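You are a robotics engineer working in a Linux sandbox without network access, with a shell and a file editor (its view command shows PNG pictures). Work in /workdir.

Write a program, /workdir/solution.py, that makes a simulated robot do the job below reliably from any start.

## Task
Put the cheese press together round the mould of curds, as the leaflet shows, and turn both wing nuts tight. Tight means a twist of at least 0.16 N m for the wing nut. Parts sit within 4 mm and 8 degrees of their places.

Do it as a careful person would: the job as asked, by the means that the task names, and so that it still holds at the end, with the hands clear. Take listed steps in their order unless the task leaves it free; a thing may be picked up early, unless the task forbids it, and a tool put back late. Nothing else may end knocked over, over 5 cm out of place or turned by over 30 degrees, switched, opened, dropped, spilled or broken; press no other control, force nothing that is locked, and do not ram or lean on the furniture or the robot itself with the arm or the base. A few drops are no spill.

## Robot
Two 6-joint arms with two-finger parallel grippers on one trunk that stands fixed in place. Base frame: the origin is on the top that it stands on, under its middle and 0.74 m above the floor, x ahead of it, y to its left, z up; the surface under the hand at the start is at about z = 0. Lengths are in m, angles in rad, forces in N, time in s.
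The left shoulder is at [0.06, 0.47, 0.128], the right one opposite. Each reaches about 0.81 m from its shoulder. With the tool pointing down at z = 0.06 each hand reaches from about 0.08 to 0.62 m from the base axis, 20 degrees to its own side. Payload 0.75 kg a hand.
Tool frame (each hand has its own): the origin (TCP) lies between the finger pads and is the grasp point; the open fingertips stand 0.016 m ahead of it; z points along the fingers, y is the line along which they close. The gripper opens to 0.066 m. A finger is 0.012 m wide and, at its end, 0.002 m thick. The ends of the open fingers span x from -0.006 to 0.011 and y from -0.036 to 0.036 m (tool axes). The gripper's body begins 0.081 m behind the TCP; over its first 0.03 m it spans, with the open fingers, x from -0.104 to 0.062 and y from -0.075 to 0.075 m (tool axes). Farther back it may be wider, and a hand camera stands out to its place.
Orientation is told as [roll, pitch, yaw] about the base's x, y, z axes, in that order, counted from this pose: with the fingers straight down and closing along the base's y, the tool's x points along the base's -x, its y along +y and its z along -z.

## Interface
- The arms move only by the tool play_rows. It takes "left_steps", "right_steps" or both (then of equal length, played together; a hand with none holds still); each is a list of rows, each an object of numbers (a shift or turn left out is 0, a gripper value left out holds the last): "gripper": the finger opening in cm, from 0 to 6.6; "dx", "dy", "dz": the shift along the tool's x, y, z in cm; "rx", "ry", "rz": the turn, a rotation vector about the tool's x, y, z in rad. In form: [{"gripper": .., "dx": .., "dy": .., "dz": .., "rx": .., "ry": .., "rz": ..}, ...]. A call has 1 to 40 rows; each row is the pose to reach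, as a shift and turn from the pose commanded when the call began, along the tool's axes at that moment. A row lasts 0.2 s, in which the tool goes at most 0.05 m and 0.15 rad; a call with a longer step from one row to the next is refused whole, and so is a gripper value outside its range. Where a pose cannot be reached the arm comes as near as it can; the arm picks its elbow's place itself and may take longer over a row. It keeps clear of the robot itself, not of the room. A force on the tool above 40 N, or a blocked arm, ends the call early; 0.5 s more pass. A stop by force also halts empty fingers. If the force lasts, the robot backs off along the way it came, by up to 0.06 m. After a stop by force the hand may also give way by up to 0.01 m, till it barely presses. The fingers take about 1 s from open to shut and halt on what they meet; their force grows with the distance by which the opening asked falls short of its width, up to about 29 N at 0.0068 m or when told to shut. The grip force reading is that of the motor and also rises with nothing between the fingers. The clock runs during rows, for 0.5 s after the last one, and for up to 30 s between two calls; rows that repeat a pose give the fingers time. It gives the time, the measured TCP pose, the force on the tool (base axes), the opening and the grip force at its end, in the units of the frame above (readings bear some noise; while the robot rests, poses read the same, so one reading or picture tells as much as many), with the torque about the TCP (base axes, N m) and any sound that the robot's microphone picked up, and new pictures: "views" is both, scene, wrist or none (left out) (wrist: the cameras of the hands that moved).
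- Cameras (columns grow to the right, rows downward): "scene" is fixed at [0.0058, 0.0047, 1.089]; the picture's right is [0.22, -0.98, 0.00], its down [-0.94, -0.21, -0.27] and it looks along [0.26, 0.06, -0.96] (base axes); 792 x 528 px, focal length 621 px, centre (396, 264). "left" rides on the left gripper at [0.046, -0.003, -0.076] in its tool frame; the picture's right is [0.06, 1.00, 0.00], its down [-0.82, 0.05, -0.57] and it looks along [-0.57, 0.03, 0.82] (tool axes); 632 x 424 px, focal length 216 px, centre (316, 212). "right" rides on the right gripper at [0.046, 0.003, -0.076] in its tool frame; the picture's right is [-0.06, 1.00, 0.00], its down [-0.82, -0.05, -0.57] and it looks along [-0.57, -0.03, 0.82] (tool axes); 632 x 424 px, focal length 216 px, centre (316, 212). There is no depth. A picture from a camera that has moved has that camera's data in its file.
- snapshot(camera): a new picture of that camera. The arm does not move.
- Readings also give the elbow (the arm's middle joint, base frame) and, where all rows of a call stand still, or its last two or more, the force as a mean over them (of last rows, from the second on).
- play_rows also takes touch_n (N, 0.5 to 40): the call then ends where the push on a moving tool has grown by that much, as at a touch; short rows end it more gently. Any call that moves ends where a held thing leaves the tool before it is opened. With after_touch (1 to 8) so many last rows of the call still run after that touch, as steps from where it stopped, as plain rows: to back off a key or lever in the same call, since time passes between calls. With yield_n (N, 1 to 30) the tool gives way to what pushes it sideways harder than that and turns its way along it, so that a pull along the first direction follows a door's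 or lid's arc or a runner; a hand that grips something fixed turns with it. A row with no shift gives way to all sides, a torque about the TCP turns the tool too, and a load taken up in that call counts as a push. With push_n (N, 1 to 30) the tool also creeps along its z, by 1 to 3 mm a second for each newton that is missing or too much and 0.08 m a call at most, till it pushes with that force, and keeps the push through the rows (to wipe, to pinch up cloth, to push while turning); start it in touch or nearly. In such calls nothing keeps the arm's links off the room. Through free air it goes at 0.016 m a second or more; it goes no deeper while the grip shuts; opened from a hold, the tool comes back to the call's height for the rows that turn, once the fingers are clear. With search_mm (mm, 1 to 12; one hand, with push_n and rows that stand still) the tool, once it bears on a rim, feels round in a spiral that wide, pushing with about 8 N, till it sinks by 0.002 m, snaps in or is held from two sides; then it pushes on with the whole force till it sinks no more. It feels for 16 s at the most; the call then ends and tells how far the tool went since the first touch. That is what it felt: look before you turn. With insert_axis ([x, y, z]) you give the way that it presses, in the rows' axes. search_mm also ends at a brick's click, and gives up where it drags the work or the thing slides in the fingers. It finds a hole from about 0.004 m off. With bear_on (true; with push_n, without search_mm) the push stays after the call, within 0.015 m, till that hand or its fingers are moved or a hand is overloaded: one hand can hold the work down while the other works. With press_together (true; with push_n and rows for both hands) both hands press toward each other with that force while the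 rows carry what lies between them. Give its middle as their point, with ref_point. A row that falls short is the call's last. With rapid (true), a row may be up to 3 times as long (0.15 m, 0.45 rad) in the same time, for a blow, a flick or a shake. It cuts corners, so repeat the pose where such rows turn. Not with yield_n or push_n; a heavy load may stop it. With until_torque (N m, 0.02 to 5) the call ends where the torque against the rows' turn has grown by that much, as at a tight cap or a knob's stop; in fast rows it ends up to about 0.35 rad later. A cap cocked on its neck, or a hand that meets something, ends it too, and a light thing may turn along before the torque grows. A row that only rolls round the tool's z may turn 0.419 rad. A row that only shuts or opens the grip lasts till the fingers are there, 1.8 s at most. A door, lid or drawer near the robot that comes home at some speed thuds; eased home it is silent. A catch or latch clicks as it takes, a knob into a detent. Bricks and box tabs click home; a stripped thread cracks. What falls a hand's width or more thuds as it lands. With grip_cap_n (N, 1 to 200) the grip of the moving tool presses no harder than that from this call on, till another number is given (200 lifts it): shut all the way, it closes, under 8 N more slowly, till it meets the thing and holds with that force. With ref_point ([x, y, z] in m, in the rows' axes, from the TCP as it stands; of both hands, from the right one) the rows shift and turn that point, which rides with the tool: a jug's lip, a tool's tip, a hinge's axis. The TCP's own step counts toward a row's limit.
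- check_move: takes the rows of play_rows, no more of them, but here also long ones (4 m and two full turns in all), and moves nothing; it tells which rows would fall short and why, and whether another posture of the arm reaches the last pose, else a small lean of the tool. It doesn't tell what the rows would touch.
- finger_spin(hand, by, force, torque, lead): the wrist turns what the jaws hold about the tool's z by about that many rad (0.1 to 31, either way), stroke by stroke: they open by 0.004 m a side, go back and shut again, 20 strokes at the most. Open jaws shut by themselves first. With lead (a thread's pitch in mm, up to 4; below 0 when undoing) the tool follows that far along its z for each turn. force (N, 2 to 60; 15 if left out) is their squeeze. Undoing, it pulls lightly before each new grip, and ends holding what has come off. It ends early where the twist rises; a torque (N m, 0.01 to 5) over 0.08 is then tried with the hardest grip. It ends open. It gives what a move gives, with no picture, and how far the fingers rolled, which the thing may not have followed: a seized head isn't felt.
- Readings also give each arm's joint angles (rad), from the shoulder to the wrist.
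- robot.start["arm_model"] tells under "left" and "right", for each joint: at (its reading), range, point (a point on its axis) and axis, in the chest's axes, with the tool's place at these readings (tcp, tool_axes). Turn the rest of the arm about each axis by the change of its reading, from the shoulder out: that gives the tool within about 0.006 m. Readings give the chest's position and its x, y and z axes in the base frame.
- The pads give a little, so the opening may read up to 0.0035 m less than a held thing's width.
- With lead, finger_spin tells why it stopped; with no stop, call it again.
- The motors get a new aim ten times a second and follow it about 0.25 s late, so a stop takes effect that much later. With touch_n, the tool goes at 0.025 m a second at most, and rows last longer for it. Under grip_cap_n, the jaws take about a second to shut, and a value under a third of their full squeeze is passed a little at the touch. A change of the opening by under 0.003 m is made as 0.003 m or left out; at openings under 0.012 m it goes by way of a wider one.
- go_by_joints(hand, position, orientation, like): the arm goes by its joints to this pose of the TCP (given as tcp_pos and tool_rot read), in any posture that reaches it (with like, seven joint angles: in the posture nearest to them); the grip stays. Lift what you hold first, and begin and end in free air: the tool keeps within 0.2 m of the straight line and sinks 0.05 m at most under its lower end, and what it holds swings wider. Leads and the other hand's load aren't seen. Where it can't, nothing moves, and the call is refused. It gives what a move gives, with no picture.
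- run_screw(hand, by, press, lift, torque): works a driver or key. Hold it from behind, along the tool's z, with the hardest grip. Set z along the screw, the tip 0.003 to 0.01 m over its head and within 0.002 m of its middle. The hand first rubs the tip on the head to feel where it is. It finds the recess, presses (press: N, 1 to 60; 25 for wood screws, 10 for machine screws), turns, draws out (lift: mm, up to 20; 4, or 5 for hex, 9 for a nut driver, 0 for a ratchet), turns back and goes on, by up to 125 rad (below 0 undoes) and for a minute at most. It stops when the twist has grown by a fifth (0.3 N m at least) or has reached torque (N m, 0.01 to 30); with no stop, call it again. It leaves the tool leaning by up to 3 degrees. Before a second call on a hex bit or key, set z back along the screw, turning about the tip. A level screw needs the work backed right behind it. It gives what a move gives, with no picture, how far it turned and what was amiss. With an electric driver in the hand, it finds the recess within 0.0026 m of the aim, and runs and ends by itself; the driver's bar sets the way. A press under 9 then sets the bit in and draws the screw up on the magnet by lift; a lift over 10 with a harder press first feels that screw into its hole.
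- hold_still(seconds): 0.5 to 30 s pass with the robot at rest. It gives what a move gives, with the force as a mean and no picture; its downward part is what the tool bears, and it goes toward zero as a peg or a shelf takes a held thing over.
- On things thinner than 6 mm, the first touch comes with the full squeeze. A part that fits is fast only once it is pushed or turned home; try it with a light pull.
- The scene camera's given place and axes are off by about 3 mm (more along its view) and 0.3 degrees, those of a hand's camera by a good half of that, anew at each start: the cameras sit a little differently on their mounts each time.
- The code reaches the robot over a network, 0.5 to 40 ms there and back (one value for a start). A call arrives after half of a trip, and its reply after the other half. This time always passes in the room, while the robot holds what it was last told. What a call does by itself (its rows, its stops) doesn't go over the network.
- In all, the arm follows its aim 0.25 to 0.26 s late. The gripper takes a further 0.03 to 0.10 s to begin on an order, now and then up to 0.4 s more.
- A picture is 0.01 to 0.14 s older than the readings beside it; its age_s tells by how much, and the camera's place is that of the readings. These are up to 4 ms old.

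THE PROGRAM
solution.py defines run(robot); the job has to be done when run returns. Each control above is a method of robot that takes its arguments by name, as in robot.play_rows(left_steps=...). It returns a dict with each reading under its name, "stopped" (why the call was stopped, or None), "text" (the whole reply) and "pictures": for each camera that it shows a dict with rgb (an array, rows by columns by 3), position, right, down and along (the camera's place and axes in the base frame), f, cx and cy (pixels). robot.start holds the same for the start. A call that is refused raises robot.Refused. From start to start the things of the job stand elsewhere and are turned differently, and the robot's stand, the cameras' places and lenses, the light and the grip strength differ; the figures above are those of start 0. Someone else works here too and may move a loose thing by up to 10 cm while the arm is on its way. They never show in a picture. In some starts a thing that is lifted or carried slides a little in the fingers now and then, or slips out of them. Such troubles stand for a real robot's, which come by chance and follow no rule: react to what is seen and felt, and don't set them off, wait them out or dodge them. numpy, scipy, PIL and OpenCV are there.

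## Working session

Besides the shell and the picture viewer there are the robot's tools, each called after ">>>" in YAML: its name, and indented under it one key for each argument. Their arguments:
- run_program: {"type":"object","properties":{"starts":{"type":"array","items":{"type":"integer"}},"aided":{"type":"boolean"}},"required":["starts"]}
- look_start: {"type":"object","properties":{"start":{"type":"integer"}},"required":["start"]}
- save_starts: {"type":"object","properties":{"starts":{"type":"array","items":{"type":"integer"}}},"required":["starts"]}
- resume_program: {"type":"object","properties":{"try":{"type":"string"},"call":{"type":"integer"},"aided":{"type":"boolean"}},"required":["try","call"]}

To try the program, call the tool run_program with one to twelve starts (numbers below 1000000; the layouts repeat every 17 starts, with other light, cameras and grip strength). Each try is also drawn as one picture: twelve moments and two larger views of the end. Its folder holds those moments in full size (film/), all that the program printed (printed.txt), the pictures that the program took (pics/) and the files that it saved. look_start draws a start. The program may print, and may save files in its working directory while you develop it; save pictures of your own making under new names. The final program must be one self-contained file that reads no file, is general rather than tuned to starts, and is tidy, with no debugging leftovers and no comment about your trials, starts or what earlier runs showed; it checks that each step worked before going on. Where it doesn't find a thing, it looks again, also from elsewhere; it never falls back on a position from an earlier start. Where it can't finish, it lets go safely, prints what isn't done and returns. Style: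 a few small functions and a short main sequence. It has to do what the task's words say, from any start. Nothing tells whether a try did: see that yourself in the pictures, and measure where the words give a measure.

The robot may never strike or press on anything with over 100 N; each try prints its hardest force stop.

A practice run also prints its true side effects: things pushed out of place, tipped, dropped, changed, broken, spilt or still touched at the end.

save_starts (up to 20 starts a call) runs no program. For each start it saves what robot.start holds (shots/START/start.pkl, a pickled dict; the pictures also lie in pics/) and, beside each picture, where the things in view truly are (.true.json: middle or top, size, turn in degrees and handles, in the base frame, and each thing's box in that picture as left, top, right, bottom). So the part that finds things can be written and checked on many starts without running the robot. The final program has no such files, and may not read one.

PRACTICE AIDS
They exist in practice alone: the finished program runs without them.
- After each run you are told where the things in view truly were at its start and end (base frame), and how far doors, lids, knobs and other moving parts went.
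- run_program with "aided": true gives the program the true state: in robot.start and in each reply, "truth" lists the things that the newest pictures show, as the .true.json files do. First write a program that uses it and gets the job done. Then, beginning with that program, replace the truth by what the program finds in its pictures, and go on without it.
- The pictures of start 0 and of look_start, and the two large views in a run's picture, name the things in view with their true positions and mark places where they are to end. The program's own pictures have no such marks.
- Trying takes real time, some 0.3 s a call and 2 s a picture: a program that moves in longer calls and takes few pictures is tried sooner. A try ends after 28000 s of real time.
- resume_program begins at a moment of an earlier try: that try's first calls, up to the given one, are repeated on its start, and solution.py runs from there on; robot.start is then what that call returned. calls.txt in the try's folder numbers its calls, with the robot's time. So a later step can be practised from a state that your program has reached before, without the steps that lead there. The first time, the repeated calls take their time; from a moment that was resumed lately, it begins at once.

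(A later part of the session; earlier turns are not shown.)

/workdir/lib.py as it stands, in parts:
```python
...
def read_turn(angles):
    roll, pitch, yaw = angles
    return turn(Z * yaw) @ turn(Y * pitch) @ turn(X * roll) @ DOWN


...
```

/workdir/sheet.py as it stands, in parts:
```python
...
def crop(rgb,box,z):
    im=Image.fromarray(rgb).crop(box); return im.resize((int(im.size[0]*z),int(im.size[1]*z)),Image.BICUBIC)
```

View /workdir/v/s.png

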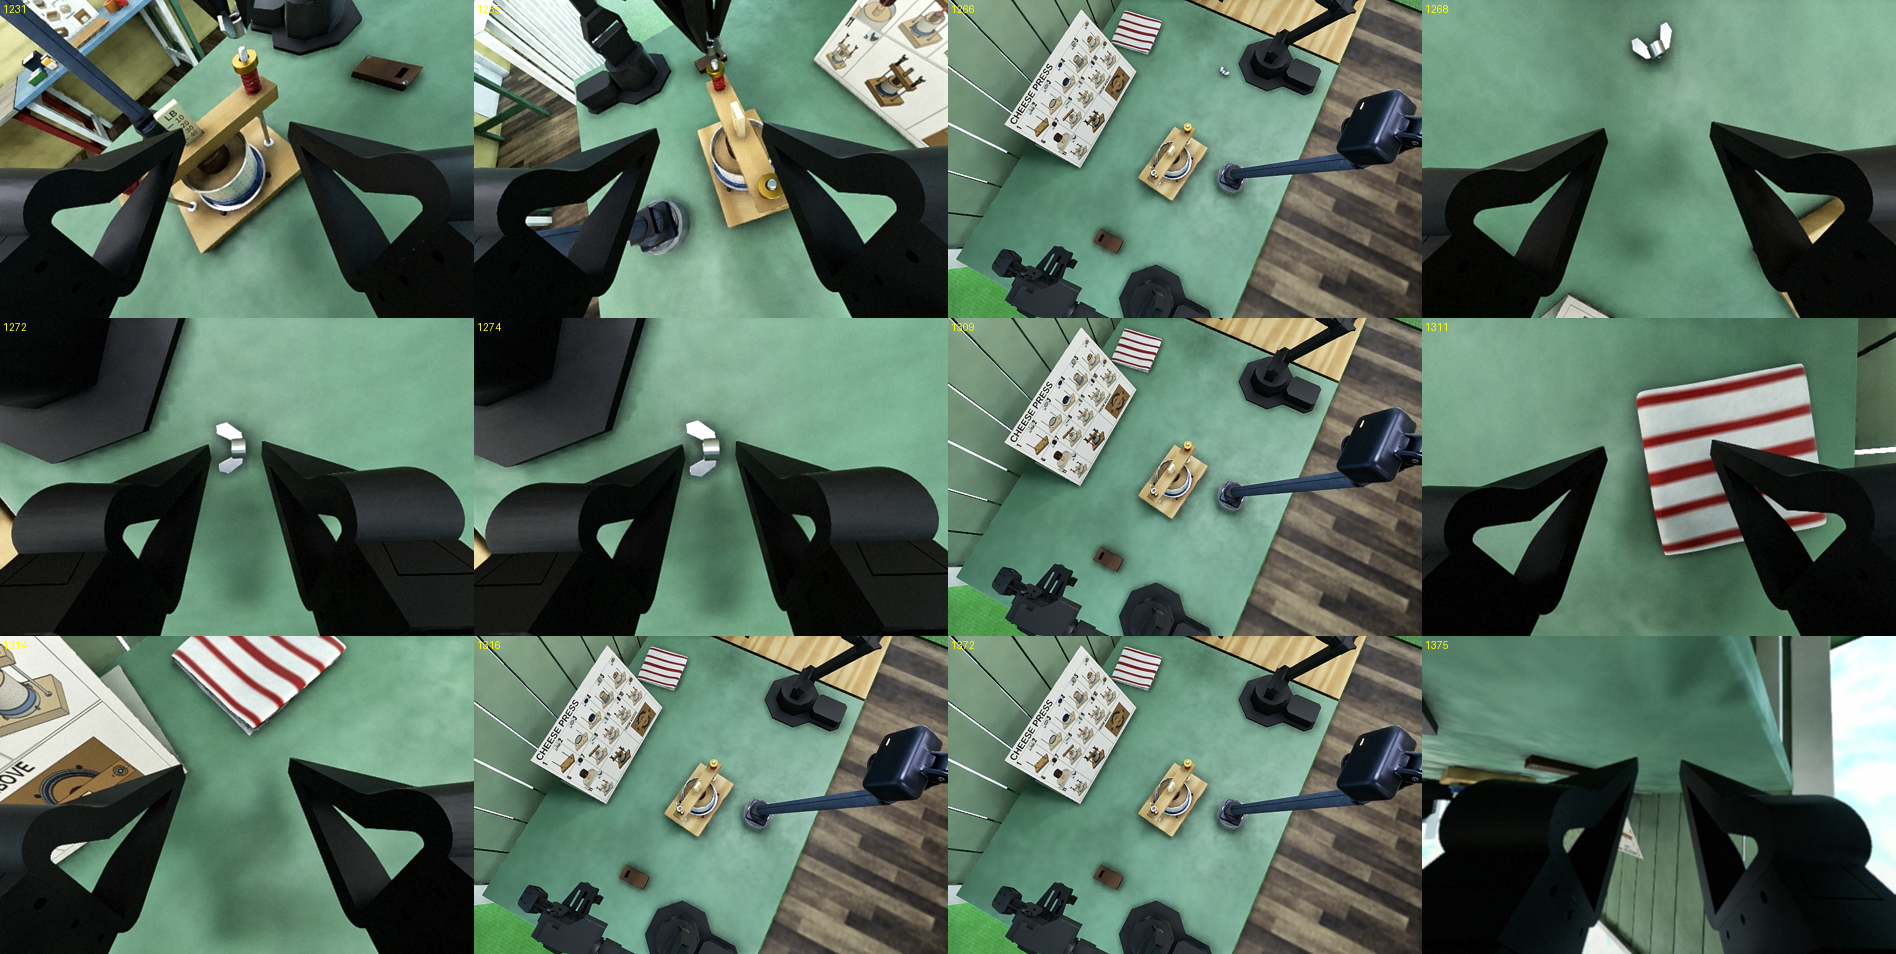

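```bash
cd /workdir && cat > solution.py <<'E'
def run(robot):
    s = robot.start
    print({k: v for k, v in s.items() if k.startswith('right')})
    r = robot.snapshot(camera="right")
    print([t for t in r.get('truth', []) if 'nut' in str(t)])
    robot.snapshot(camera="scene")
E
cat mk.sh; sed -n '/def set_gap/,/^    def [a-z]*(self.*):$/p' src/d_arm.py; cat src/d_arm.py | sed -n '/^class Arm/,$p'
```

```text
#!/bin/bash
# usage: mk.sh run_dir call devfile...   (embeds the saved state for resume_program)
python - "$1" "$2" > dev/_state.py <<'P'
import sys,base64,zlib
print("import base64,zlib\nSTATE=pickle.loads(zlib.decompress(base64.b64decode(%r)))\nCALL0=%s"%(base64.b64encode(zlib.compress(open('runs/%s/state_%s.pkl'%tuple(sys.argv[1:]),'rb').read())),sys.argv[2]))
P
shift 2; ./build.sh dev/common.py dev/_state.py "$@"
    def set_gap(self, gap):
        self.play([self.aim], gap, grip_cap_n=200)
        self.play([self.aim] * 2)

    def relax(self):
class Arm:
    """One arm: its kinematics as calibrated, its camera, and moves that allow for joint friction."""

    def __init__(self, robot, side):
        self.robot, self.side = robot, side
        self.sign = 1 if side == "left" else -1
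        self.senses = np.array([-self.sign, 1, 1, -self.sign, 1, -self.sign])
        start = robot.start
        self.shoulder = np.array(start["arm_model"][side]["point"][1]) + Z * start["chest position"][2]
        self.lens = start["pictures"][side]
        self.table = View(self.lens).table
        self.other, self.held, self.grasp = None, None, None
        self.edges, self.twists = np.zeros((2, 6)), []
        self.take(start)
        self.aim = self.q.copy()
        self.camera = inv(self.forward(self.q)) @ camera_pose(self.lens)
        self.tune(USUAL)

    def tune(self, values):
        self.offset, self.sag, shift, tilt, camera = np.split(values, [6, 9, 12, 14])
        self.foot = pose(self.shoulder + shift, turn([*tilt, 0])) @ pose(-self.shoulder)
        self.mount = moved(self.camera, camera[:3], camera[3:])

    # kinematics

    def forward(self, q):
        R = turn(Z * q[0])
        elbow = self.shoulder + R @ turn(Y * q[1]) @ [UPPER_ARM[0], 0, UPPER_ARM[1]]
        R = R @ turn(Y * (q[1] + q[2]))
        wrist = elbow + FOREARM * R[:, 2]
        R = R @ turn(Z * q[3]) @ turn(Y * q[4]) @ turn(Z * q[5])
        return pose(wrist + HAND * R[:, 2], R)

    def slopes(self, q):
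        T = self.forward(q)
        return np.array([change(T, self.forward(q + step)) for step in 1e-5 * np.eye(6)]).T / 1e-5

    def inverse(self, T):
        """The elbow-up joint angles for a pose; beyond its reach the elbow comes out straight."""
        wrist = T[:3, 3] - HAND * T[:3, 2] - self.shoulder
        upper, kink = norm(UPPER_ARM), np.arctan2(*UPPER_ARM)
        bend = np.arccos(np.clip((wrist @ wrist - upper ** 2 - FOREARM ** 2) / (2 * upper * FOREARM), -1, 1))
        rise = np.arctan2(norm(wrist[:2]), wrist[2]) - np.arctan2(FOREARM * np.sin(bend), upper + FOREARM * np.cos(bend))
        R = turn(-Y * (rise + bend)) @ turn(-Z * bearing(wrist)) @ T[:3, :3]
        return np.array([bearing(wrist), rise - kink, bend + kink, np.arctan2(R[1, 2], R[0, 2]),
                         np.arccos(np.clip(R[2, 2], -1, 1)), np.arctan2(R[2, 1], -R[2, 0])])

    def weights(self, q):
        """The torque that weight puts on the shoulder, the elbow and the wrist."""
        upper = UPPER_ARM @ [np.cos(q[1]), np.sin(q[1])]
        fore, hand = FOREARM * np.sin(q[1] + q[2]), HAND * np.sin(q[1] + q[2] + q[4])
        return 9.81 * np.cumsum([0.34 * hand, 1.32 * fore, 2.1 * upper])[::-1]

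    def error(self, q):
        """How far the true joint angles lie from the readings: fixed offsets and sag under weight."""
        return self.offset + np.insert(self.sag * self.weights(q), [0, 2, 3], 0)

    def trail(self, q):
        """How far each joint comes to rest from its aim on average, and how far friction adds to that."""
        shoulder, elbow, wrist = self.weights(q)
        return (np.array([0, 2.7 * shoulder, 2.1 * elbow, 0, 4 * wrist, 0]) * 1e-3,
                np.array([5, 1.5 + 1.6 * abs(shoulder), 2 + 1.8 * abs(elbow), 1.5, 1.5, 2.5]) * 1e-3)

    def solve(self, T):
        """The readings at which the hand truly has pose T."""
        true = self.inverse(inv(self.foot) @ T)
        return true - self.error(true - self.error(true))

    def strain(self, T):
        """How awkward a pose is for this arm: small where it is easy, infinite where it is out of reach."""
        q = self.solve(T)
        room = np.minimum(q - JOINT_RANGE[0], JOINT_RANGE[1] - q)
        return np.inf if room.min() < 0 else float((0.12 / (room + 0.1)).sum() + 0.03 * q[5] ** 2)

    def reaches(self, T):
        return self.strain(T) < np.inf

    def body(self, T, gap, loaded=True):
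        """Points on the forearm, the hand and, if loaded, what it holds."""
        finger = FINGER_SKIN + Y * gap / 2
        points = [HAND_SKIN, finger, finger * [1, -1, 1]]
        if self.held and loaded:
            points.append(apply(self.grasp, self.held.skin))
        q, wrist = self.inverse(T), T[:3, 3] - HAND * T[:3, 2]
        back = turn(Z * q[0]) @ turn(Y * (q[1] + q[2])) @ -Z
        return np.vstack([apply(T, np.vstack(points)), wrist - 0.045 * Z + np.outer(np.arange(0, FOREARM, 0.02), back)])

    def hand_at(self, q):
        return self.foot @ self.forward(q + self.error(q))

    @property
    def hand(self):
        return self.hand_at(self.q)

    @property
    def parked(self):
        return norm((self.hand - self.posed(PARKED))[:3, 3]) < 0.03

    def stance(self, T):
        """A hand pose as bearing, distance and height from the arm's foot, heading, bank and tilt."""
        out = T[:3, 3] - self.shoulder
        R = turn(-Z * bearing(out)) @ T[:3, :3] @ DOWN
        return np.array([bearing(out), norm(out[:2]), T[2, 3], np.arctan2(-R[0, 1], R[1, 1]),
                         np.arcsin(np.clip(R[2, 1], -1, 1)), np.arctan2(R[2, 0], R[2, 2])])

    def posed(self, stance):
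        towards, distance, height, heading, bank, tilt = stance
        position = [*self.shoulder[:2] + distance * turn(Z * towards)[:2, 0], height]
        return pose(position, turn(Z * (towards + heading)) @ turn(X * bank) @ turn(-Y * tilt) @ DOWN)

    def sweep(self, A, B):
        """The poses after A up to B, along an arc round the arm's foot."""
        a, b = self.stance(A), self.stance(B)
        n = int(np.ceil(max(norm((b - a)[:3] * [max(a[1], b[1]), 1, 1]) / 0.03, abs(b - a)[[0, 3, 4, 5]].sum() / 0.11, 1)))
        return [self.posed(a + (b - a) * k / n) for k in range(1, n + 1)]

    # readings and pictures

    def take(self, reply):
        """Takes in the readings; the joint angles are sharpened by the pose, which has other noise."""
        side = self.side
        T = pose(reply[side + "_tcp_pos"], read_turn(reply[side + "_tool_rot"]))
        self.joints = list(reply[side + "_joint angles"])
        q = np.delete(self.joints, 2) * self.senses
        weight = 1 / np.repeat([0.15 * MM, 1.2e-3, 0.5e-3], [3, 3, 6])
        slopes = np.vstack([self.slopes(q), np.eye(6)]) * weight[:, None]
        self.q = q + np.linalg.lstsq(slopes, np.r_[change(self.forward(q), T), [0] * 6] * weight)[0]
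        self.gap = reply[side + "_finger_gap"]
        self.force, self.torque = np.array(reply[side + "_ft_force"]), np.array(reply[side + "_torque"])

    def fingers(self, hand):
        return [(shape, hand @ pose(Y * side * self.gap / 2)) for side, shape in FINGERS.items()]

    def shapes(self):
        return [*self.fingers(self.hand), (HAND_SHAPE, self.hand)]

    def picture(self):
        return self.robot.snapshot(camera=self.side)["pictures"][self.side]

    def hiders(self, hand):
        """What of the robot stands in the camera's way: these fingers and the other hand."""
        return self.fingers(hand) + self.other.shapes()

    def look(self):
        return View(self.picture(), self.hand @ self.mount, self.hiders(self.hand), self.table)

    # calibration

    def find_mount(self, pictures):
        """Corrects the camera's place on the hand by where the open fingertips show."""
        tips = [finger(side, 11, OPEN / MM) for side in (1, -1)]
        spread = [3 * MM] * 3 + [0.2 * DEG] * 3
        fits = [refine([View(p, self.camera, table=self.table)], [Fit(tips, np.eye(4), spread)], reaches=(12, 8, 4, 2.5, 2))
                for p in pictures]
        shift = np.median([change(np.eye(4), fit.T) for fit in fits], axis=0)
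        self.camera = inv(moved(np.eye(4), shift[:3], shift[3:])) @ self.camera
        self.tune(USUAL)

    # moves

    def reset(self, T):
        """Goes to T through free air by the joints, which makes the robot's aim known."""
        aim = self.solve(T)
        goal = self.forward(aim)
        self.take(self.robot.go_by_joints(hand=self.side, position=goal[:3, 3].tolist(),
                                          orientation=turn_angles(goal[:3, :3]), like=self.joints))
        self.aim = aim

    def spaced(self, aims):
        """These joint aims, with more between those that lie farther apart than a row can go."""
        rows = [self.aim]
        for aim in aims:
            step, rolls = change(self.forward(rows[-1]), self.forward(aim)), np.array_equal(aim[:5], rows[-1][:5])
            size = abs(aim[5] - rows[-1][5]) / 0.36 if rolls else max(norm(step[:3]) / 0.045, norm(step[3:]) / 0.14)
            rows += list(np.linspace(rows[-1], aim, int(size) + 2)[1:])
        return rows[1:]

    def rows(self, aims, gap):
        """Joint aims, with an opening if one is given, as the rows that the robot takes."""
        back, rows, spin = inv(self.forward(self.aim)), [], np.zeros(3)
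        for aim in aims:
            step = back @ self.forward(aim)
            last, spin = spin, turn_vector(step[:3, :3])
            if norm(spin - last) > np.pi:
                spin -= 2 * np.pi * unit(spin)
            rows.append(dict(zip(("dx", "dy", "dz", "rx", "ry", "rz"), np.r_[step[:3, 3] * 100, spin].tolist())))
            if gap is not None:
                rows[-1]["gripper"] = float(gap * 100)
        return {self.side + "_steps": rows}

    def accepts(self, poses, gap):
        """Whether the robot, which keeps its own distance from its body, would take the hand through these poses."""
        aims = [self.solve(T) for T in poses[::-1 - len(poses) // 40][::-1]]
        return "fall short" not in self.robot.check_move(**self.rows(aims, gap))["text"]

    def play(self, aims, gap=None, **options):
        """Plays rows through the given joint aims."""
        aims = self.spaced(aims)
        for first in range(0, len(aims), 40):
            reply = self.robot.play_rows(**self.rows(aims[first:first + 40], gap), **options)
            self.take(reply)
            self.aim = aims[first:first + 40][-1]
            if reply["stopped"] or "hand out of reach" in reply["text"]:
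                self.aim = self.q.copy()
                raise Setback("the %s arm was %s" % (self.side, reply["stopped"] or "at the end of its reach"))

    def follow(self, poses, gap=None):
        """Moves the hand through true poses, aiming each joint ahead by as much as it trails."""
        last, aims = self.q, []
        sag, friction = self.trail(last)
        lag = np.clip((self.aim + sag - last) / friction, -1, 1)
        for T in poses:
            q = self.solve(T)
            sag, friction = self.trail(q)
            lag = np.clip(lag + (q - last) / 0.003, -1, 1)
            aims.append(q - sag + lag * friction)
            last = q
        self.play(aims, gap)
        self.edges = np.zeros((2, 6))

    def go(self, T, step=0.02):
        self.follow(between(self.hand, T, step))

    def nudge(self, shift):
        """Moves the aim on from where it is, whatever the hand has made of it, as far as elbow and wrist allow."""
        T = self.forward(self.aim)
        aims = [self.inverse(P) for P in between(T, moved(T, shift), 0.008)]
        self.play([aim for aim in aims if aim[2] >= min(self.aim[2], 0.4) and aim[4] <= max(self.aim[4], 2.16)])

    def steer(self, T):
        """One small step to pose T.  Each big joint that is off is aimed past its friction; what the
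        joints then fall short by goes into edges, one row for each way of turning."""
        goal, before = self.solve(T), self.q
        sag, friction = self.trail(goal)
        way = np.sign(goal - before) * (abs(goal - before) > 0.8e-3) * BIG_JOINTS
        share = np.array([1 + way, 1 - way]) / 2
        self.play([goal - sag + way * friction + (share * self.edges).sum(0)])
        short = (goal - self.q) * np.where(BIG_JOINTS, 0.6 * abs(way), 0.35)
        stuck = abs(way) * ((self.q - before) * way < 0.5e-3) > 0
        short[stuck] = (way * np.maximum(abs(short), 1.5e-3))[stuck]
        self.edges = np.clip(self.edges + np.ceil(share) * short, -0.014, 0.014)

    def miss(self, T):
        """How far the held part, or else the hand, lies from where it would be with the hand at T."""
        point = self.grasp[:3, 3] if self.held else np.zeros(3)
        return apply(T, point) - apply(self.hand, point)

    def settle(self, T, within, tries=10):
        """Steers the hand till it is that near to pose T (twice that in height)."""
        for _ in range(tries):
            if norm(self.miss(T) * [1, 1, 0.5]) < within and norm(change(self.hand, T)[3:]) < 0.4 * DEG + 5 * within:
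                break
            self.steer(T)
        say("   settle", _, self.miss(T) * 1e3, level=2)

    def sink(self, T, step):
        """Lowers the hand straight to pose T, unless it comes to bear on something; tells the height left."""
        left = lowest = -self.miss(T)[2]
        pressed, edges, free = 0, self.edges, None
        while left > 0.6 * MM and pressed < min(left, 5 * MM):
            self.steer(moved(T, Z * max(left - step, -0.5 * MM)))
            left, pressed = -self.miss(T)[2], pressed + 0.6 * step
            say("   sink", self.miss(T) * 1e3, "pressed %.1f" % (pressed * 1e3), self.force, level=2)
            if left < lowest - 0.4 * step:
                lowest, pressed, edges = left, 0, self.edges
            if free is None or not pressed:
                free = self.force[2]
            elif self.force[2] > free + 7:
                break
        self.edges = edges
        return left

    def roll(self, angle):
        """Turns the wrist alone, to that reading."""
        self.play([np.r_[self.aim[:5], angle]])

    def set_gap(self, gap):
        self.play([self.aim], gap, grip_cap_n=200)
        self.play([self.aim] * 2)

    def relax(self):
        """Takes off what the arm presses or pulls with."""
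        self.play([self.q - self.trail(self.q)[0] + self.edges.mean(0)])
```

>>> resume_program:
  try: "056_start65"
  call: 1307
  aided: true

```text
start 65: the program ran to its end; ended at 2608 s after 2 calls; force stops 0; side effects: cp nut1 is still touched; cp nut1 does not stay where it was left; picture: runs/057_start65/film.png
truly, at the start (base frame, m): cheese press base middle [0.205, 0.041, 0.1], turned -97.0 degrees; drip tray middle [0.373, 0.204, 0.007], turned -91.0 degrees; draining dish middle [0.202, 0.266, 0.011], turned -88.0 degrees; curd mould middle [0.145, -0.204, 0.035], turned -7.0 degrees; wooden follower middle [0.308, -0.406, 0.015], turned -114.0 degrees; pusher block middle [0.315, -0.169, 0.017], turned -9.0 degrees; pressure bar middle [0.339, -0.002, 0.01], turned -83.0 degrees; pressure gauge middle [0.305, 0.375, 0.036], turned -90.0 degrees; press spring middle [0.061, 0.053, 0.015], turned 66.0 degrees; brass collar middle [-0.001, 0.223, 0.004], turned 152.0 degrees; press spring middle [0.058, -0.172, 0.015], turned -69.0 degrees; brass collar middle [0.006, -0.127, 0.004], turned -168.0 degrees; wing nut middle [0.096, 0.22, 0.008], turned 95.0 degrees; wing nut middle [0.196, -0.367, 0.008], turned -16.0 degrees; leaflet middle [0.593, -0.007, 0.133], turned -90.0 degrees
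truly, at the end (base frame, m): cheese press base middle [0.205, 0.041, 0.1], turned -97.0 degrees; drip tray middle [0.206, 0.041, 0.037], turned -162.0 degrees; draining dish middle [0.205, 0.041, 0.044], turned -97.0 degrees; curd mould middle [0.205, 0.041, 0.073], turned 44.0 degrees; wooden follower middle [0.205, 0.04, 0.101], turned -137.0 degrees; pusher block middle [0.206, 0.04, 0.115], turned -5.0 degrees; pressure bar middle [0.205, 0.042, 0.142], turned -98.0 degrees; pressure gauge middle [0.205, 0.042, 0.166], turned -98.0 degrees; brass collar middle [0.217, 0.128, 0.186], turned -171.0 degrees; press spring middle [0.194, -0.045, 0.167], turned -137.0 degrees; brass collar middle [0.194, -0.046, 0.186], turned -152.0 degrees; wing nut middle [0.217, 0.128, 0.209], turned 148.0 degrees; wing nut middle [0.341, -0.295, 0.044], turned -3.0 degrees; dairy towel middle [0.58, -0.37, 0.008], turned -82.0 degrees; leaflet middle [0.593, -0.007, 0.133], turned -90.0 degrees
{'right_tcp_pos': [0.3474, -0.2835, 0.0584], 'right_tool_rot': [0.032, 0.372, -0.113], 'right_ft_force': [-0.3, 0.2, -5.2], 'right_torque': [0.14, -0.11, 0.06], 'right_finger_gap': 0.0249, 'right_gripper_force': 0.0, 'right_joint angles': [0.447, 0.284, 0.0, 1.831, 0.229, 1.337, 0.476], 'right_elbow': [0.1869, -0.4089, 0.399], "right joints allow a turn about the tool's z of": [2.443, -3.491]}
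[{'name': 'wing nut', 'centre': [0.217, 0.128, 0.209], 'size': [0.04, 0.016, 0.022], 'yaw': 148.0, 'tilt': 0, 'foot_top_z': [0.198, 0.22]}, {'name': 'wing nut', 'centre': [0.341, -0.295, 0.044], 'size': [0.04, 0.016, 0.022], 'yaw': -3.0, 'tilt': 91, 'foot_top_z': [0.03, 0.059]}]
```

```bash
cd /workdir && cp clean_056.py solution.py; ls -t runs | head -3
```

```text
057_start65
056_start65
056_start93
```

```bash
cd /workdir; cmp solution.py clean_056.py && echo same; ls runs/057_start65/pics | tail -5; python - <<'E'
from PIL import Image
import glob
fs=sorted(glob.glob('/workdir/runs/057_start65/pics/*right.png'))
print(fs[-3:])
im=Image.open(fs[-1]); im.crop((160,60,480,300)).resize((960,720),Image.LANCZOS).save('/workdir/v/a.png')
E
```

```text
same
1378_right.json
1378_right.png
1379_scene.json
1379_scene.png
['/workdir/runs/057_start65/pics/1378_right.png']
```

View /workdir/v/a.png

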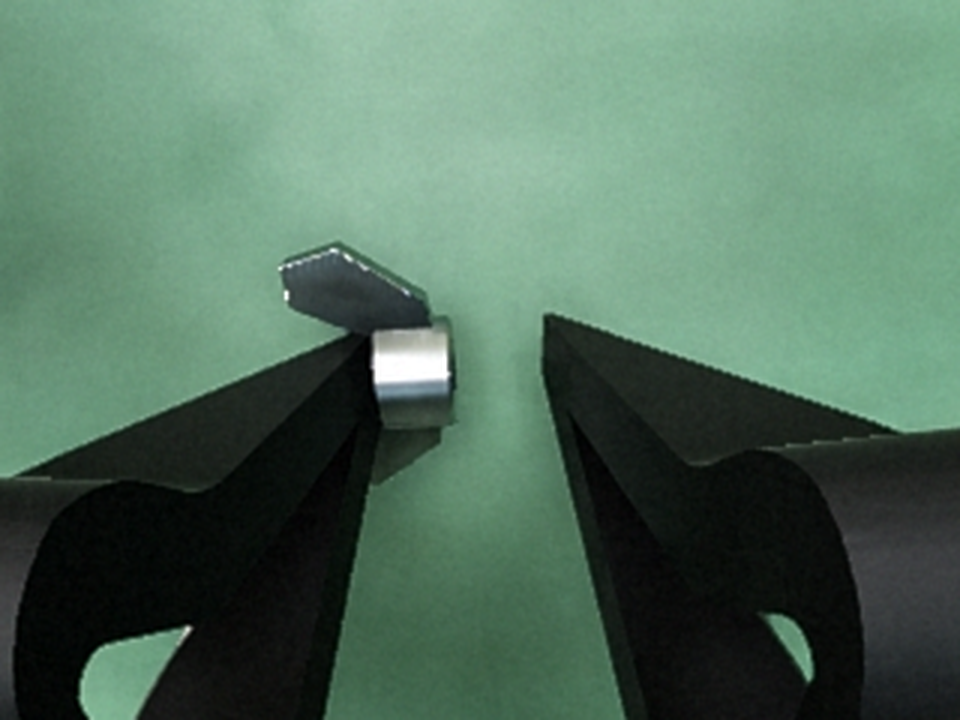

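```bash
cd /workdir && cat build.sh; cat dev/e12.py; sed -n 1,200p dev/common.py | cut -c1-200; grep -n '"nut"' src/b_shapes.py; sed -n '/^def wing/,/^$/p' src/b_shapes.py; sed -n '/^def finger/,/^$/p' src/*.py; grep -n "^PAD_X\|SHUT =\|, SHUT" src/*.py
```

```text
#!/bin/bash
# usage: build.sh [dev files...]
cat src/*.py > lib.py
cat lib.py "$@" > solution.py
def run(robot):
    robot=Counter(robot); LAST['limit']=12
    try:
        if 'STATE' in globals():
            robot.n=CALL0; room=restore(robot,STATE); left=JOBS[3:]
            if any(p.kind=='nut' for p in room.fitted()): left=JOBS[-4:]
        else: room=LAST['room']=Room(robot); left=JOBS.copy()
        while left and persist(room,*left[0][1:]):
            if left.pop(0)[0]==LAST.get('until'): left=[]
        persist(room,clear_off)
        print('NOT DONE' if left else 'done',*[j[0] for j in left[:1]])
    except SystemError as e: print('GAVE UP',e)
    finally: dump()
import pickle, time
np.set_printoptions(precision=2,suppress=True,linewidth=200)
NAMES={'cheese press base':'base','drip tray':'tray','draining dish':'dish','curd mould':'mould','wooden follower':'follower','pusher block':'block','pressure bar':'bar','pressure gauge':'gauge','pres
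def truths(r): return [(NAMES[t['name']],t) for t in r.get('truth',[]) if t['name'] in NAMES]
def truth_pose(t): return upright([*t['centre'][:2],t['foot_top_z'][0]],t['yaw']*DEG)
def mm(d): return np.r_[d[:3]*1e3,d[3:]/DEG]
LOG=[]; VERB=0; LAST={"limit":5}
def say(*a,level=1):
    if level<=VERB: print(*a)
    LAST.setdefault('all',[]).append('.'*int(level>1)+' '.join(map(str,a)))
def keep(view): return dict(image=cv2.imencode('.jpg',view.image.astype(np.uint8),[cv2.IMWRITE_JPEG_QUALITY,95,cv2.IMWRITE_JPEG_SAMPLING_FACTOR,cv2.IMWRITE_JPEG_SAMPLING_FACTOR_444])[1],camera=view.T,
def note(tag,arm,view,part,fit,level=2):
    say('[%d] %s %s: moved'%(len(LOG),tag,part.kind),mm(change(part.T,fit.T)),'sup %.2f/%.2f n %d'%(fit.support,fit.weakest,fit.count),level=level if fit.weakest>.5 else 1)
    LOG.append(dict(tag=tag,views=[keep(view)],fits=[(part.kind,part.T.copy(),fit.T)],others=[(p.kind,p.T.copy()) for p in LAST['room'].parts if p is not part]))
def note_all(room,views,parts,fits):
    say('[%d] %d views'%(len(LOG),len(views)),' '.join('%s %.2f/%.2f/%d'%(p.kind[:3],f.support,f.weakest,f.count) for p,f in zip(parts,fits)),'moved',mm(change(parts[-1].T,fits[-1].T)),level=2 if fits
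    LOG.append(dict(tag='measure',truth=sum((truths(r) for r in room.robot.shots[::-1][:2]),[]),views=[keep(v) for v in views],fits=[(p.kind,p.T.copy(),f.T) for p,f in zip(parts,fits)],others=[(p.kind
def dump():
    pickle.dump(LOG,open('log.pkl','wb')); open('all.txt','w').write('\n'.join(LAST.get('all',[])))
class Counter:
    def __init__(s,robot): s.r=robot; s.n=0; s.start=robot.start; s.Refused=robot.Refused; s.last=None; s.shots=[]
    def __getattr__(s,k):
        if k.startswith('__'): raise AttributeError(k)
        f=getattr(s.r,k)
        def call(**kw):
            s.n+=1; s.last=f(**kw)
            if k=='snapshot': s.shots=s.shots[-1:]+[s.last]
            return s.last
        return call
def checkpoint(room,tag):
    rb=room.robot; room.robot=None
    for a in room.arms: a.robot=None
    pickle.dump(dict(lens={a.side:dict(a.lens,rgb=np.zeros((424,632,1),np.uint8)) for a in room.arms},arms=[{k:v for k,v in vars(a).items() if k not in('held','other','lens')} for a in room.arms],scen
    room.robot=rb
    for a in room.arms: a.robot=rb
    say('== %s call %d cpu %.0f'%(tag,rb.n,time.process_time()))
def restore(robot,data):
    LENS=data.get('lens') or {k:dict(f=216.,cx=316,cy=212,rgb=np.zeros((424,632,1),np.uint8)) for k in('left','right')}
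    room=Room.__new__(Room); room.robot=robot; room.random=np.random.default_rng(0)
    room.parts=[Part(k,T) for k,T,s in data['parts']]
    for p,(k,T,s) in zip(room.parts,data['parts']): p.seat=s
    room.base=room.parts[0]; room.fixed=[(globals()[sh],T) for sh,T in data['fixed']]; room.failed=[]; room.begun=None; room.handled=None; room.scene=None; room.home=data.get('home',room.base.T); room
    for d,h in zip(data['arms'],data['held']):
        a=Arm.__new__(Arm); a.edges=np.zeros((2,6)); a.twists=[]; vars(a).update(d); a.robot=robot; a.held=None if h is None else room.parts[h]; room.arms.append(a); a.lens=LENS[a.side]
    room.arms[1].other,room.arms[0].other=room.arms
    LAST['room']=room; return room
def aided_room(robot):
    room=LAST['room']=Room(robot)
    for a in room.arms:
        a.reset(a.posed(PARKED)); a.find_mount([robot.start['pictures'][a.side],a.picture()])
    sc=robot.snapshot(camera='scene')
    for n,t in truths(sc):
        T=truth_pose(t)
        if n=='nut': T=T@pose([0,0,.008],turn(X*np.pi/2))@pose([0,0,-.011])
        room.parts.append(Part(n,T))
        if n=='gauge': room.fixed.append((HOLDER,T))
    room.base=room.parts[0]; room.base.seat=np.eye(4); add_leaflet(room,sc)
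    return room
def true_rel(room,part):
    tr=sum((truths(r) for r in room.robot.shots[::-1][:2]),[])
    B=[t for n,t in tr if n=='base']; C=[t for n,t in tr if n==part.kind]
    if not B or not C: return None
    t=min(C,key=lambda t:norm(np.array(t['centre'])-part.T[:3,3])); B=truth_pose(B[0]); B[2,3]=0
    if abs(wrap(bearing(B[:,0])-bearing(room.base.T[:,0])))>1.5: B=B@upright([0,0,0],np.pi)
    return np.r_[apply(inv(B),t['centre'])[:2]*1e3,np.array(t['foot_top_z'])*1e3,wrap(t['yaw']*DEG-bearing(B[:,0]),np.pi)/DEG]
def report(room,arm,part=None,fresh=False):
    part=part or arm.held; room.things()
    if fresh: arm.other.picture()
    if not room.robot.shots or 'truth' not in room.robot.shots[-1]: return
    R=inv(room.base.T)@part.T; say('   believed',np.r_[R[:3,3]*1e3,R[:2,2]/DEG,wrap(bearing(R[:,0]),np.pi)/DEG].round(1),'true',np.round(true_rel(room,part),1) if true_rel(room,part) is not None else 
def add_leaflet(room,r):
    for t in r['truth']:
        if t['name']=='leaflet': room.fixed.append((LEAFLET,upright([*t['centre'][:2],0],t['yaw']*DEG+np.pi/2)@pose([-.096,0,0])))
def truth_near(room,kind,T):
    C=[t for r in room.robot.shots[::-1][:1] for n,t in truths(r) if n==kind]
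    if not C: return 'unseen'
    c=apply(T,[0,0,.011*(kind=='nut')]); t=min(C,key=lambda t:norm(np.array(t['centre'][:2])-c[:2])); return '%.0f'%(norm(np.array(t['centre'][:2])-c[:2])*1e3)
def note_seen(room,view,part,score):
    near=view.f<400; d=truth_near(room,part.kind,part.T)
    say('[%d] %s %s'%(len(LOG),'near' if near else 'scene',part.kind),(part.T[:2,3]*1e3).round(),'lean %.0f score %.2f off %s'%(lean(part.T)/DEG,score,d),level=1 if score<.4+.1*near or d=='unseen' or 
    if near: LOG.append(dict(tag='seen',views=[keep(view)],fits=[(part.kind,part.T.copy(),part.T.copy())],others=[(p.kind,p.T.copy()) for p in room.parts if p is not part]))
def note_plan(part,c,direct):
    say('##',part.kind,c.arm.side,'cost %.1f'%c.cost,'pick',np.degrees(c.arm.stance(c.start)[3:]).round(),'put',np.degrees(c.arm.stance(c.end)[3:]).round(),'' if direct else 'RELAY')
def note_setback(room):
    import sys; LAST.setdefault('all',[]).append('SETBACK call %d log %d: %s'%(room.robot.n,len(LOG),sys.exc_info()[1]))
    checkpoint(room,'setback'); LAST['setbacks']=LAST.get('setbacks',0)+1
    if LAST['setbacks']>LAST.get('limit',3): raise SystemError('too many setbacks')
def true_stack(room):
    tr=dict(sum((truths(r) for r in room.robot.shots[-1:]),[]))
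    return ' '.join('%s(%.0f,%.0f)'%(k[0],*(np.array(tr[k]['centre'])-tr['base']['centre'])[:2]*1e3) for k in STACK+('bar',) if k in tr and 'base' in tr)
97:    "nut": [drum("steel", (7.7, 0), (7.7, 10.8)), face(None, 7.7, 10.8), mouth(None, 3.7, 10.4), wing(1), wing(-1)],
def wing(side):
    corners = [(7, 2.4), (11.6, 2.4), (20.1, 14), (18.5, 22), (12.6, 22), (7, 11)]
    return Solid([(side * x, y, z) for x, z in corners for y in (-1.5, 1.5)], "steel")

def finger(side, back, gap=0.0):
    """The last part of one finger, from its tip to that far behind the tool's origin."""
    corners = [(PAD_X + x * (8.1 - 0.235 * z + 0.0016 * z * z), side * (gap / 2 + y), z)
               for x in (-1, 1) for z in (16, 2, -back) for y in (max(0, 2 - z) / 10, 8.3 - 0.42 * z)]
    return Solid(corners, "black")

src/b_shapes.py:72:PAD_X = 2.9
src/d_arm.py:6:OPEN, SHUT = 0.066, 0.8 * MM
```

```bash
cd /workdir && cat > dev/e60.py <<'E'
def nut(robot):
    r=robot.snapshot(camera='right')
    t=[t for t in r.get('truth',[]) if t['name']=='wing nut' and t['centre'][2]<.15]
    return '%.1f'%r['clock'], [(x['centre'],x['yaw'],x['tilt']) for x in t]
def run(robot):
    for i in range(14):
        print(*nut(robot)); robot.hold_still(seconds=1)
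E
cp dev/e60.py solution.py
```

```text
(no output)
```

>>> resume_program:
  try: "056_start65"
  call: 1307
  aided: true

```text
start 65: the program crashed; ended at 2608 s after 1 calls; force stops 0; side effects: cp nut1 is still touched; cp nut1 does not stay where it was left; picture: runs/058_start65/film.png
truly, at the start (base frame, m): cheese press base middle [0.205, 0.041, 0.1], turned -97.0 degrees; drip tray middle [0.373, 0.204, 0.007], turned -91.0 degrees; draining dish middle [0.202, 0.266, 0.011], turned -88.0 degrees; curd mould middle [0.145, -0.204, 0.035], turned -7.0 degrees; wooden follower middle [0.308, -0.406, 0.015], turned -114.0 degrees; pusher block middle [0.315, -0.169, 0.017], turned -9.0 degrees; pressure bar middle [0.339, -0.002, 0.01], turned -83.0 degrees; pressure gauge middle [0.305, 0.375, 0.036], turned -90.0 degrees; press spring middle [0.061, 0.053, 0.015], turned 66.0 degrees; brass collar middle [-0.001, 0.223, 0.004], turned 152.0 degrees; press spring middle [0.058, -0.172, 0.015], turned -69.0 degrees; brass collar middle [0.006, -0.127, 0.004], turned -168.0 degrees; wing nut middle [0.096, 0.22, 0.008], turned 95.0 degrees; wing nut middle [0.196, -0.367, 0.008], turned -16.0 degrees; leaflet middle [0.593, -0.007, 0.133], turned -90.0 degrees
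truly, at the end (base frame, m): cheese press base middle [0.205, 0.041, 0.1], turned -97.0 degrees; drip tray middle [0.206, 0.041, 0.037], turned -162.0 degrees; draining dish middle [0.205, 0.041, 0.044], turned -97.0 degrees; curd mould middle [0.205, 0.041, 0.073], turned 44.0 degrees; wooden follower middle [0.205, 0.04, 0.101], turned -137.0 degrees; pusher block middle [0.206, 0.04, 0.115], turned -5.0 degrees; pressure bar middle [0.205, 0.042, 0.142], turned -98.0 degrees; pressure gauge middle [0.205, 0.042, 0.166], turned -98.0 degrees; brass collar middle [0.217, 0.128, 0.186], turned -171.0 degrees; press spring middle [0.194, -0.045, 0.167], turned -137.0 degrees; brass collar middle [0.194, -0.046, 0.186], turned -152.0 degrees; wing nut middle [0.217, 0.128, 0.209], turned 148.0 degrees; wing nut middle [0.341, -0.295, 0.044], turned -3.0 degrees; dairy towel middle [0.58, -0.37, 0.008], turned -82.0 degrees; leaflet middle [0.593, -0.007, 0.133], turned -90.0 degrees
Traceback (most recent call last):
  File "solution.py", line 7, in run
    print(*nut(robot)); robot.hold_still(seconds=1)
           ~~~^^^^^^^
  File "solution.py", line 4, in nut
    return '%.1f'%r['clock'], [(x['centre'],x['yaw'],x['tilt']) for x in t]
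                  ~^^^^^^^^^
KeyError: 'clock'
```

```bash
cd /workdir && cp clean_056.py solution.py
```

```text
(no output)
```

```bash
cd /workdir && cat > dev/e60.py <<'E'
def nut(robot):
    r=robot.snapshot(camera='right')
    t=[t for t in r.get('truth',[]) if t['name']=='wing nut' and t['centre'][2]<.15]
    return [(x['centre'],x['yaw'],x['tilt']) for x in t]
def run(robot):
    for i in range(14):
        print(i,*nut(robot)); robot.hold_still(seconds=1)
E
cp dev/e60.py solution.py
```

```text
(no output)
```

>>> resume_program:
  try: "056_start65"
  call: 1307
  aided: true

```text
start 65: the program ran to its end; ended at 2629 s after 28 calls; force stops 0; side effects: none; picture: runs/059_start65/film.png
truly, at the start (base frame, m): cheese press base middle [0.205, 0.041, 0.1], turned -97.0 degrees; drip tray middle [0.373, 0.204, 0.007], turned -91.0 degrees; draining dish middle [0.202, 0.266, 0.011], turned -88.0 degrees; curd mould middle [0.145, -0.204, 0.035], turned -7.0 degrees; wooden follower middle [0.308, -0.406, 0.015], turned -114.0 degrees; pusher block middle [0.315, -0.169, 0.017], turned -9.0 degrees; pressure bar middle [0.339, -0.002, 0.01], turned -83.0 degrees; pressure gauge middle [0.305, 0.375, 0.036], turned -90.0 degrees; press spring middle [0.061, 0.053, 0.015], turned 66.0 degrees; brass collar middle [-0.001, 0.223, 0.004], turned 152.0 degrees; press spring middle [0.058, -0.172, 0.015], turned -69.0 degrees; brass collar middle [0.006, -0.127, 0.004], turned -168.0 degrees; wing nut middle [0.096, 0.22, 0.008], turned 95.0 degrees; wing nut middle [0.196, -0.367, 0.008], turned -16.0 degrees; leaflet middle [0.593, -0.007, 0.133], turned -90.0 degrees
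truly, at the end (base frame, m): cheese press base middle [0.205, 0.041, 0.1], turned -97.0 degrees; drip tray middle [0.206, 0.041, 0.037], turned -162.0 degrees; draining dish middle [0.205, 0.041, 0.044], turned -97.0 degrees; curd mould middle [0.205, 0.041, 0.073], turned 44.0 degrees; wooden follower middle [0.205, 0.04, 0.101], turned -137.0 degrees; pusher block middle [0.206, 0.04, 0.115], turned -5.0 degrees; pressure bar middle [0.205, 0.042, 0.142], turned -98.0 degrees; pressure gauge middle [0.205, 0.042, 0.166], turned -98.0 degrees; brass collar middle [0.217, 0.128, 0.186], turned -171.0 degrees; press spring middle [0.194, -0.045, 0.167], turned -137.0 degrees; brass collar middle [0.194, -0.046, 0.186], turned -152.0 degrees; wing nut middle [0.217, 0.128, 0.209], turned 148.0 degrees; wing nut middle [0.327, -0.306, 0.008], turned 3.0 degrees; dairy towel middle [0.58, -0.37, 0.008], turned -82.0 degrees; leaflet middle [0.593, -0.007, 0.133], turned -90.0 degrees
0 ([0.341, -0.295, 0.044], -3.0, 91)
1 ([0.341, -0.296, 0.045], -3.0, 91)
2 ([0.341, -0.296, 0.045], -3.0, 91)
3 ([0.341, -0.296, 0.045], -3.0, 91)
4 ([0.341, -0.296, 0.045], -3.0, 91)
5 ([0.341, -0.296, 0.045], -3.0, 91)
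6 ([0.341, -0.296, 0.045], -3.0, 90)
7 ([0.341, -0.296, 0.045], -3.0, 90)
8 ([0.327, -0.306, 0.008], 3.0, 90)
9 ([0.327, -0.306, 0.008], 3.0, 90)
10 ([0.327, -0.306, 0.008], 3.0, 90)
11 ([0.327, -0.306, 0.008], 3.0, 90)
12 ([0.327, -0.306, 0.008], 3.0, 90)
13 ([0.327, -0.306, 0.008], 3.0, 90)
```

```bash
cd /workdir && cp clean_056.py solution.py
```

```text
(no output)
```

```bash
cd /workdir && cat > dev/e61.py <<'E'
def nut(robot):
    r=robot.snapshot(camera='right')
    t=[t for t in r.get('truth',[]) if t['name']=='wing nut' and t['centre'][2]<.15]
    return [(x['centre'],x['yaw'],x['tilt'],x['foot_top_z']) for x in t]
def run(robot):
    R=read_turn(robot.start['right_tool_rot'])
    def up(mm,n=4):
        d=R.T@[0,0,mm/10]
        r=robot.play_rows(right_steps=[dict(zip(('dx','dy','dz'),(d*k/n).tolist())) for k in range(1,n+1)])
        return r['right_tcp_pos'],r['right_ft_force']
    def gap(g):
        robot.play_rows(right_steps=[dict(gripper=g)]); return robot.play_rows(right_steps=[{'dx':0},{'dx':0}])['right_finger_gap']
    def rock(axis,a):
        rows=[{axis:float(v)} for v in np.array([.33,.66,1,1,.66,.33,0,-.33,-.66,-1,-1,-.66,-.33,0])*a]
        robot.play_rows(right_steps=rows,ref_point=[0.003,0,0.012])
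    for v in VARIANTS:
        g=gap(0); low=up(-39); up(2)
        gap(g*100+1.4)
        a=nut(robot)
        if v=='ry': up(3); rock('ry',.38); up(-3)
        hi=up(37); print(v,g,low,a,hi,nut(robot))
        if nut(robot)[0][0][2]<.02: up(-39); gap(0); up(39)
VARIANTS=['no','no','ry','no','ry','no']
E
cat src/a_geo.py dev/e61.py > solution.py
```

```text
(no output)
```

>>> resume_program:
  try: "056_start65"
  call: 1307
  aided: true

```text
start 65: the program crashed; ended at 2608 s after 0 calls; force stops 0; side effects: cp nut1 is still touched; cp nut1 does not stay where it was left; picture: runs/060_start65/film.png
truly, at the start (base frame, m): cheese press base middle [0.205, 0.041, 0.1], turned -97.0 degrees; drip tray middle [0.373, 0.204, 0.007], turned -91.0 degrees; draining dish middle [0.202, 0.266, 0.011], turned -88.0 degrees; curd mould middle [0.145, -0.204, 0.035], turned -7.0 degrees; wooden follower middle [0.308, -0.406, 0.015], turned -114.0 degrees; pusher block middle [0.315, -0.169, 0.017], turned -9.0 degrees; pressure bar middle [0.339, -0.002, 0.01], turned -83.0 degrees; pressure gauge middle [0.305, 0.375, 0.036], turned -90.0 degrees; press spring middle [0.061, 0.053, 0.015], turned 66.0 degrees; brass collar middle [-0.001, 0.223, 0.004], turned 152.0 degrees; press spring middle [0.058, -0.172, 0.015], turned -69.0 degrees; brass collar middle [0.006, -0.127, 0.004], turned -168.0 degrees; wing nut middle [0.096, 0.22, 0.008], turned 95.0 degrees; wing nut middle [0.196, -0.367, 0.008], turned -16.0 degrees; leaflet middle [0.593, -0.007, 0.133], turned -90.0 degrees
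truly, at the end (base frame, m): cheese press base middle [0.205, 0.041, 0.1], turned -97.0 degrees; drip tray middle [0.206, 0.041, 0.037], turned -162.0 degrees; draining dish middle [0.205, 0.041, 0.044], turned -97.0 degrees; curd mould middle [0.205, 0.041, 0.073], turned 44.0 degrees; wooden follower middle [0.205, 0.04, 0.101], turned -137.0 degrees; pusher block middle [0.206, 0.04, 0.115], turned -5.0 degrees; pressure bar middle [0.205, 0.042, 0.142], turned -98.0 degrees; pressure gauge middle [0.205, 0.042, 0.166], turned -98.0 degrees; brass collar middle [0.217, 0.128, 0.186], turned -171.0 degrees; press spring middle [0.194, -0.045, 0.167], turned -137.0 degrees; brass collar middle [0.194, -0.046, 0.186], turned -152.0 degrees; wing nut middle [0.217, 0.128, 0.209], turned 148.0 degrees; wing nut middle [0.341, -0.295, 0.044], turned -3.0 degrees; dairy towel middle [0.58, -0.37, 0.008], turned -82.0 degrees; leaflet middle [0.593, -0.007, 0.133], turned -90.0 degrees
Traceback (most recent call last):
  File "solution.py", line 97, in run
    R=read_turn(robot.start['right_tool_rot'])
      ^^^^^^^^^
NameError: name 'read_turn' is not defined
```

```bash
cd /workdir && cp clean_056.py solution.py
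```

```text
(no output)
```

```bash
cd /workdir && ./build.sh dev/e61.py && python -c "import solution; print(solution.read_turn([0,0,0]))"
```

```text
[[-1.  0.  0.]
 [ 0.  1.  0.]
 [ 0.  0. -1.]]
```

>>> resume_program:
  try: "056_start65"
  call: 1307
  aided: true

```text
start 65: the program ran to its end; ended at 2692 s after 90 calls; force stops 0; side effects: none; picture: runs/061_start65/film.png
truly, at the start (base frame, m): cheese press base middle [0.205, 0.041, 0.1], turned -97.0 degrees; drip tray middle [0.373, 0.204, 0.007], turned -91.0 degrees; draining dish middle [0.202, 0.266, 0.011], turned -88.0 degrees; curd mould middle [0.145, -0.204, 0.035], turned -7.0 degrees; wooden follower middle [0.308, -0.406, 0.015], turned -114.0 degrees; pusher block middle [0.315, -0.169, 0.017], turned -9.0 degrees; pressure bar middle [0.339, -0.002, 0.01], turned -83.0 degrees; pressure gauge middle [0.305, 0.375, 0.036], turned -90.0 degrees; press spring middle [0.061, 0.053, 0.015], turned 66.0 degrees; brass collar middle [-0.001, 0.223, 0.004], turned 152.0 degrees; press spring middle [0.058, -0.172, 0.015], turned -69.0 degrees; brass collar middle [0.006, -0.127, 0.004], turned -168.0 degrees; wing nut middle [0.096, 0.22, 0.008], turned 95.0 degrees; wing nut middle [0.196, -0.367, 0.008], turned -16.0 degrees; leaflet middle [0.593, -0.007, 0.133], turned -90.0 degrees
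truly, at the end (base frame, m): cheese press base middle [0.205, 0.041, 0.1], turned -97.0 degrees; drip tray middle [0.206, 0.041, 0.037], turned -162.0 degrees; draining dish middle [0.205, 0.041, 0.044], turned -97.0 degrees; curd mould middle [0.205, 0.041, 0.073], turned 44.0 degrees; wooden follower middle [0.205, 0.04, 0.101], turned -137.0 degrees; pusher block middle [0.206, 0.04, 0.115], turned -5.0 degrees; pressure bar middle [0.205, 0.042, 0.142], turned -98.0 degrees; pressure gauge middle [0.205, 0.042, 0.166], turned -98.0 degrees; brass collar middle [0.217, 0.128, 0.186], turned -171.0 degrees; press spring middle [0.194, -0.045, 0.167], turned -137.0 degrees; brass collar middle [0.194, -0.046, 0.186], turned -152.0 degrees; wing nut middle [0.217, 0.128, 0.209], turned 148.0 degrees; wing nut middle [0.323, -0.299, 0.008], turned -11.0 degrees; dairy towel middle [0.58, -0.37, 0.008], turned -82.0 degrees; leaflet middle [0.593, -0.007, 0.133], turned -90.0 degrees
no 0.0 ([0.3518, -0.2817, 0.0295], [1.4, 1.1, 3.7]) [([0.327, -0.298, 0.008], -2.0, 99, [-0.007, 0.022])] ([0.3475, -0.2837, 0.0587], [-0.1, -0.7, -5.9]) [([0.326, -0.298, 0.008], -2.0, 90, [-0.005, 0.021])]
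no 0.0 ([0.3531, -0.2819, 0.0302], [1.6, 0.6, 3.0]) [([0.326, -0.298, 0.008], -2.0, 90, [-0.005, 0.021])] ([0.3467, -0.284, 0.059], [-0.2, -0.7, -5.2]) [([0.326, -0.298, 0.008], -2.0, 90, [-0.005, 0.021])]
ry 0.0 ([0.3536, -0.2824, 0.0303], [1.0, 0.7, 3.8]) [([0.326, -0.298, 0.008], -2.0, 90, [-0.005, 0.021])] ([0.3458, -0.282, 0.0592], [-0.2, 0.8, -4.8]) [([0.324, -0.299, 0.008], -9.0, 90, [-0.005, 0.021])]
no 0.0 ([0.3518, -0.2798, 0.0302], [0.4, 1.4, 3.5]) [([0.324, -0.299, 0.008], -9.0, 90, [-0.005, 0.021])] ([0.3468, -0.2824, 0.0589], [0.3, -1.2, -6.0]) [([0.324, -0.299, 0.008], -9.0, 90, [-0.005, 0.021])]
ry 0.0 ([0.3536, -0.2798, 0.0292], [1.0, 1.0, 3.1]) [([0.324, -0.299, 0.008], -9.0, 90, [-0.005, 0.021])] ([0.3469, -0.2823, 0.0579], [0.3, 0.0, -4.9]) [([0.323, -0.299, 0.008], -11.0, 90, [-0.005, 0.021])]
no 0.0 ([0.352, -0.2803, 0.0298], [0.6, 0.7, 2.8]) [([0.323, -0.299, 0.008], -11.0, 90, [-0.005, 0.021])] ([0.3472, -0.2826, 0.0587], [0.5, -0.8, -5.3]) [([0.323, -0.299, 0.008], -11.0, 90, [-0.005, 0.021])]
```

```bash
cd /workdir && cp clean_056.py solution.py
```

```text
(no output)
```

```bash
cd /workdir && cat > dev/e62.py <<'E'
def nut(robot):
    r=robot.snapshot(camera='right')
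    t=[t for t in r.get('truth',[]) if t['name']=='wing nut' and t['centre'][2]<.15]
    return [(x['centre'],x['yaw'],x['tilt'],x['foot_top_z']) for x in t]
def run(robot):
    def gap(g):
        return robot.play_rows(right_steps=[dict(gripper=g)])['right_finger_gap']
    for g in (2.0,2.5,1.6,2.5,1.0):
        print(g,gap(g),nut(robot))
E
./build.sh dev/e62.py; sed -n '/    def park/,/^$/p;/    def travel(/,/^$/p' src/e_room.py
```

```text
    def travel(self, arm, T, gap=None):
        poses = self.route(arm, arm.hand, T, max(arm.gap, gap or 0), 400)
        if poses is None:
            raise Setback("there is no clear way for the %s arm" % arm.side)
        arm.follow(poses, gap)

    def park(self, *arms):
        """Takes arms out of the way; one that is blocked goes last."""
        away = [arm for arm in arms if not arm.parked]
        for arm in sorted(away, key=lambda arm: len(away) > 1 and not self.can_leave(arm, arm.hand)):
            self.travel(arm, arm.posed(PARKED), OPEN)
```

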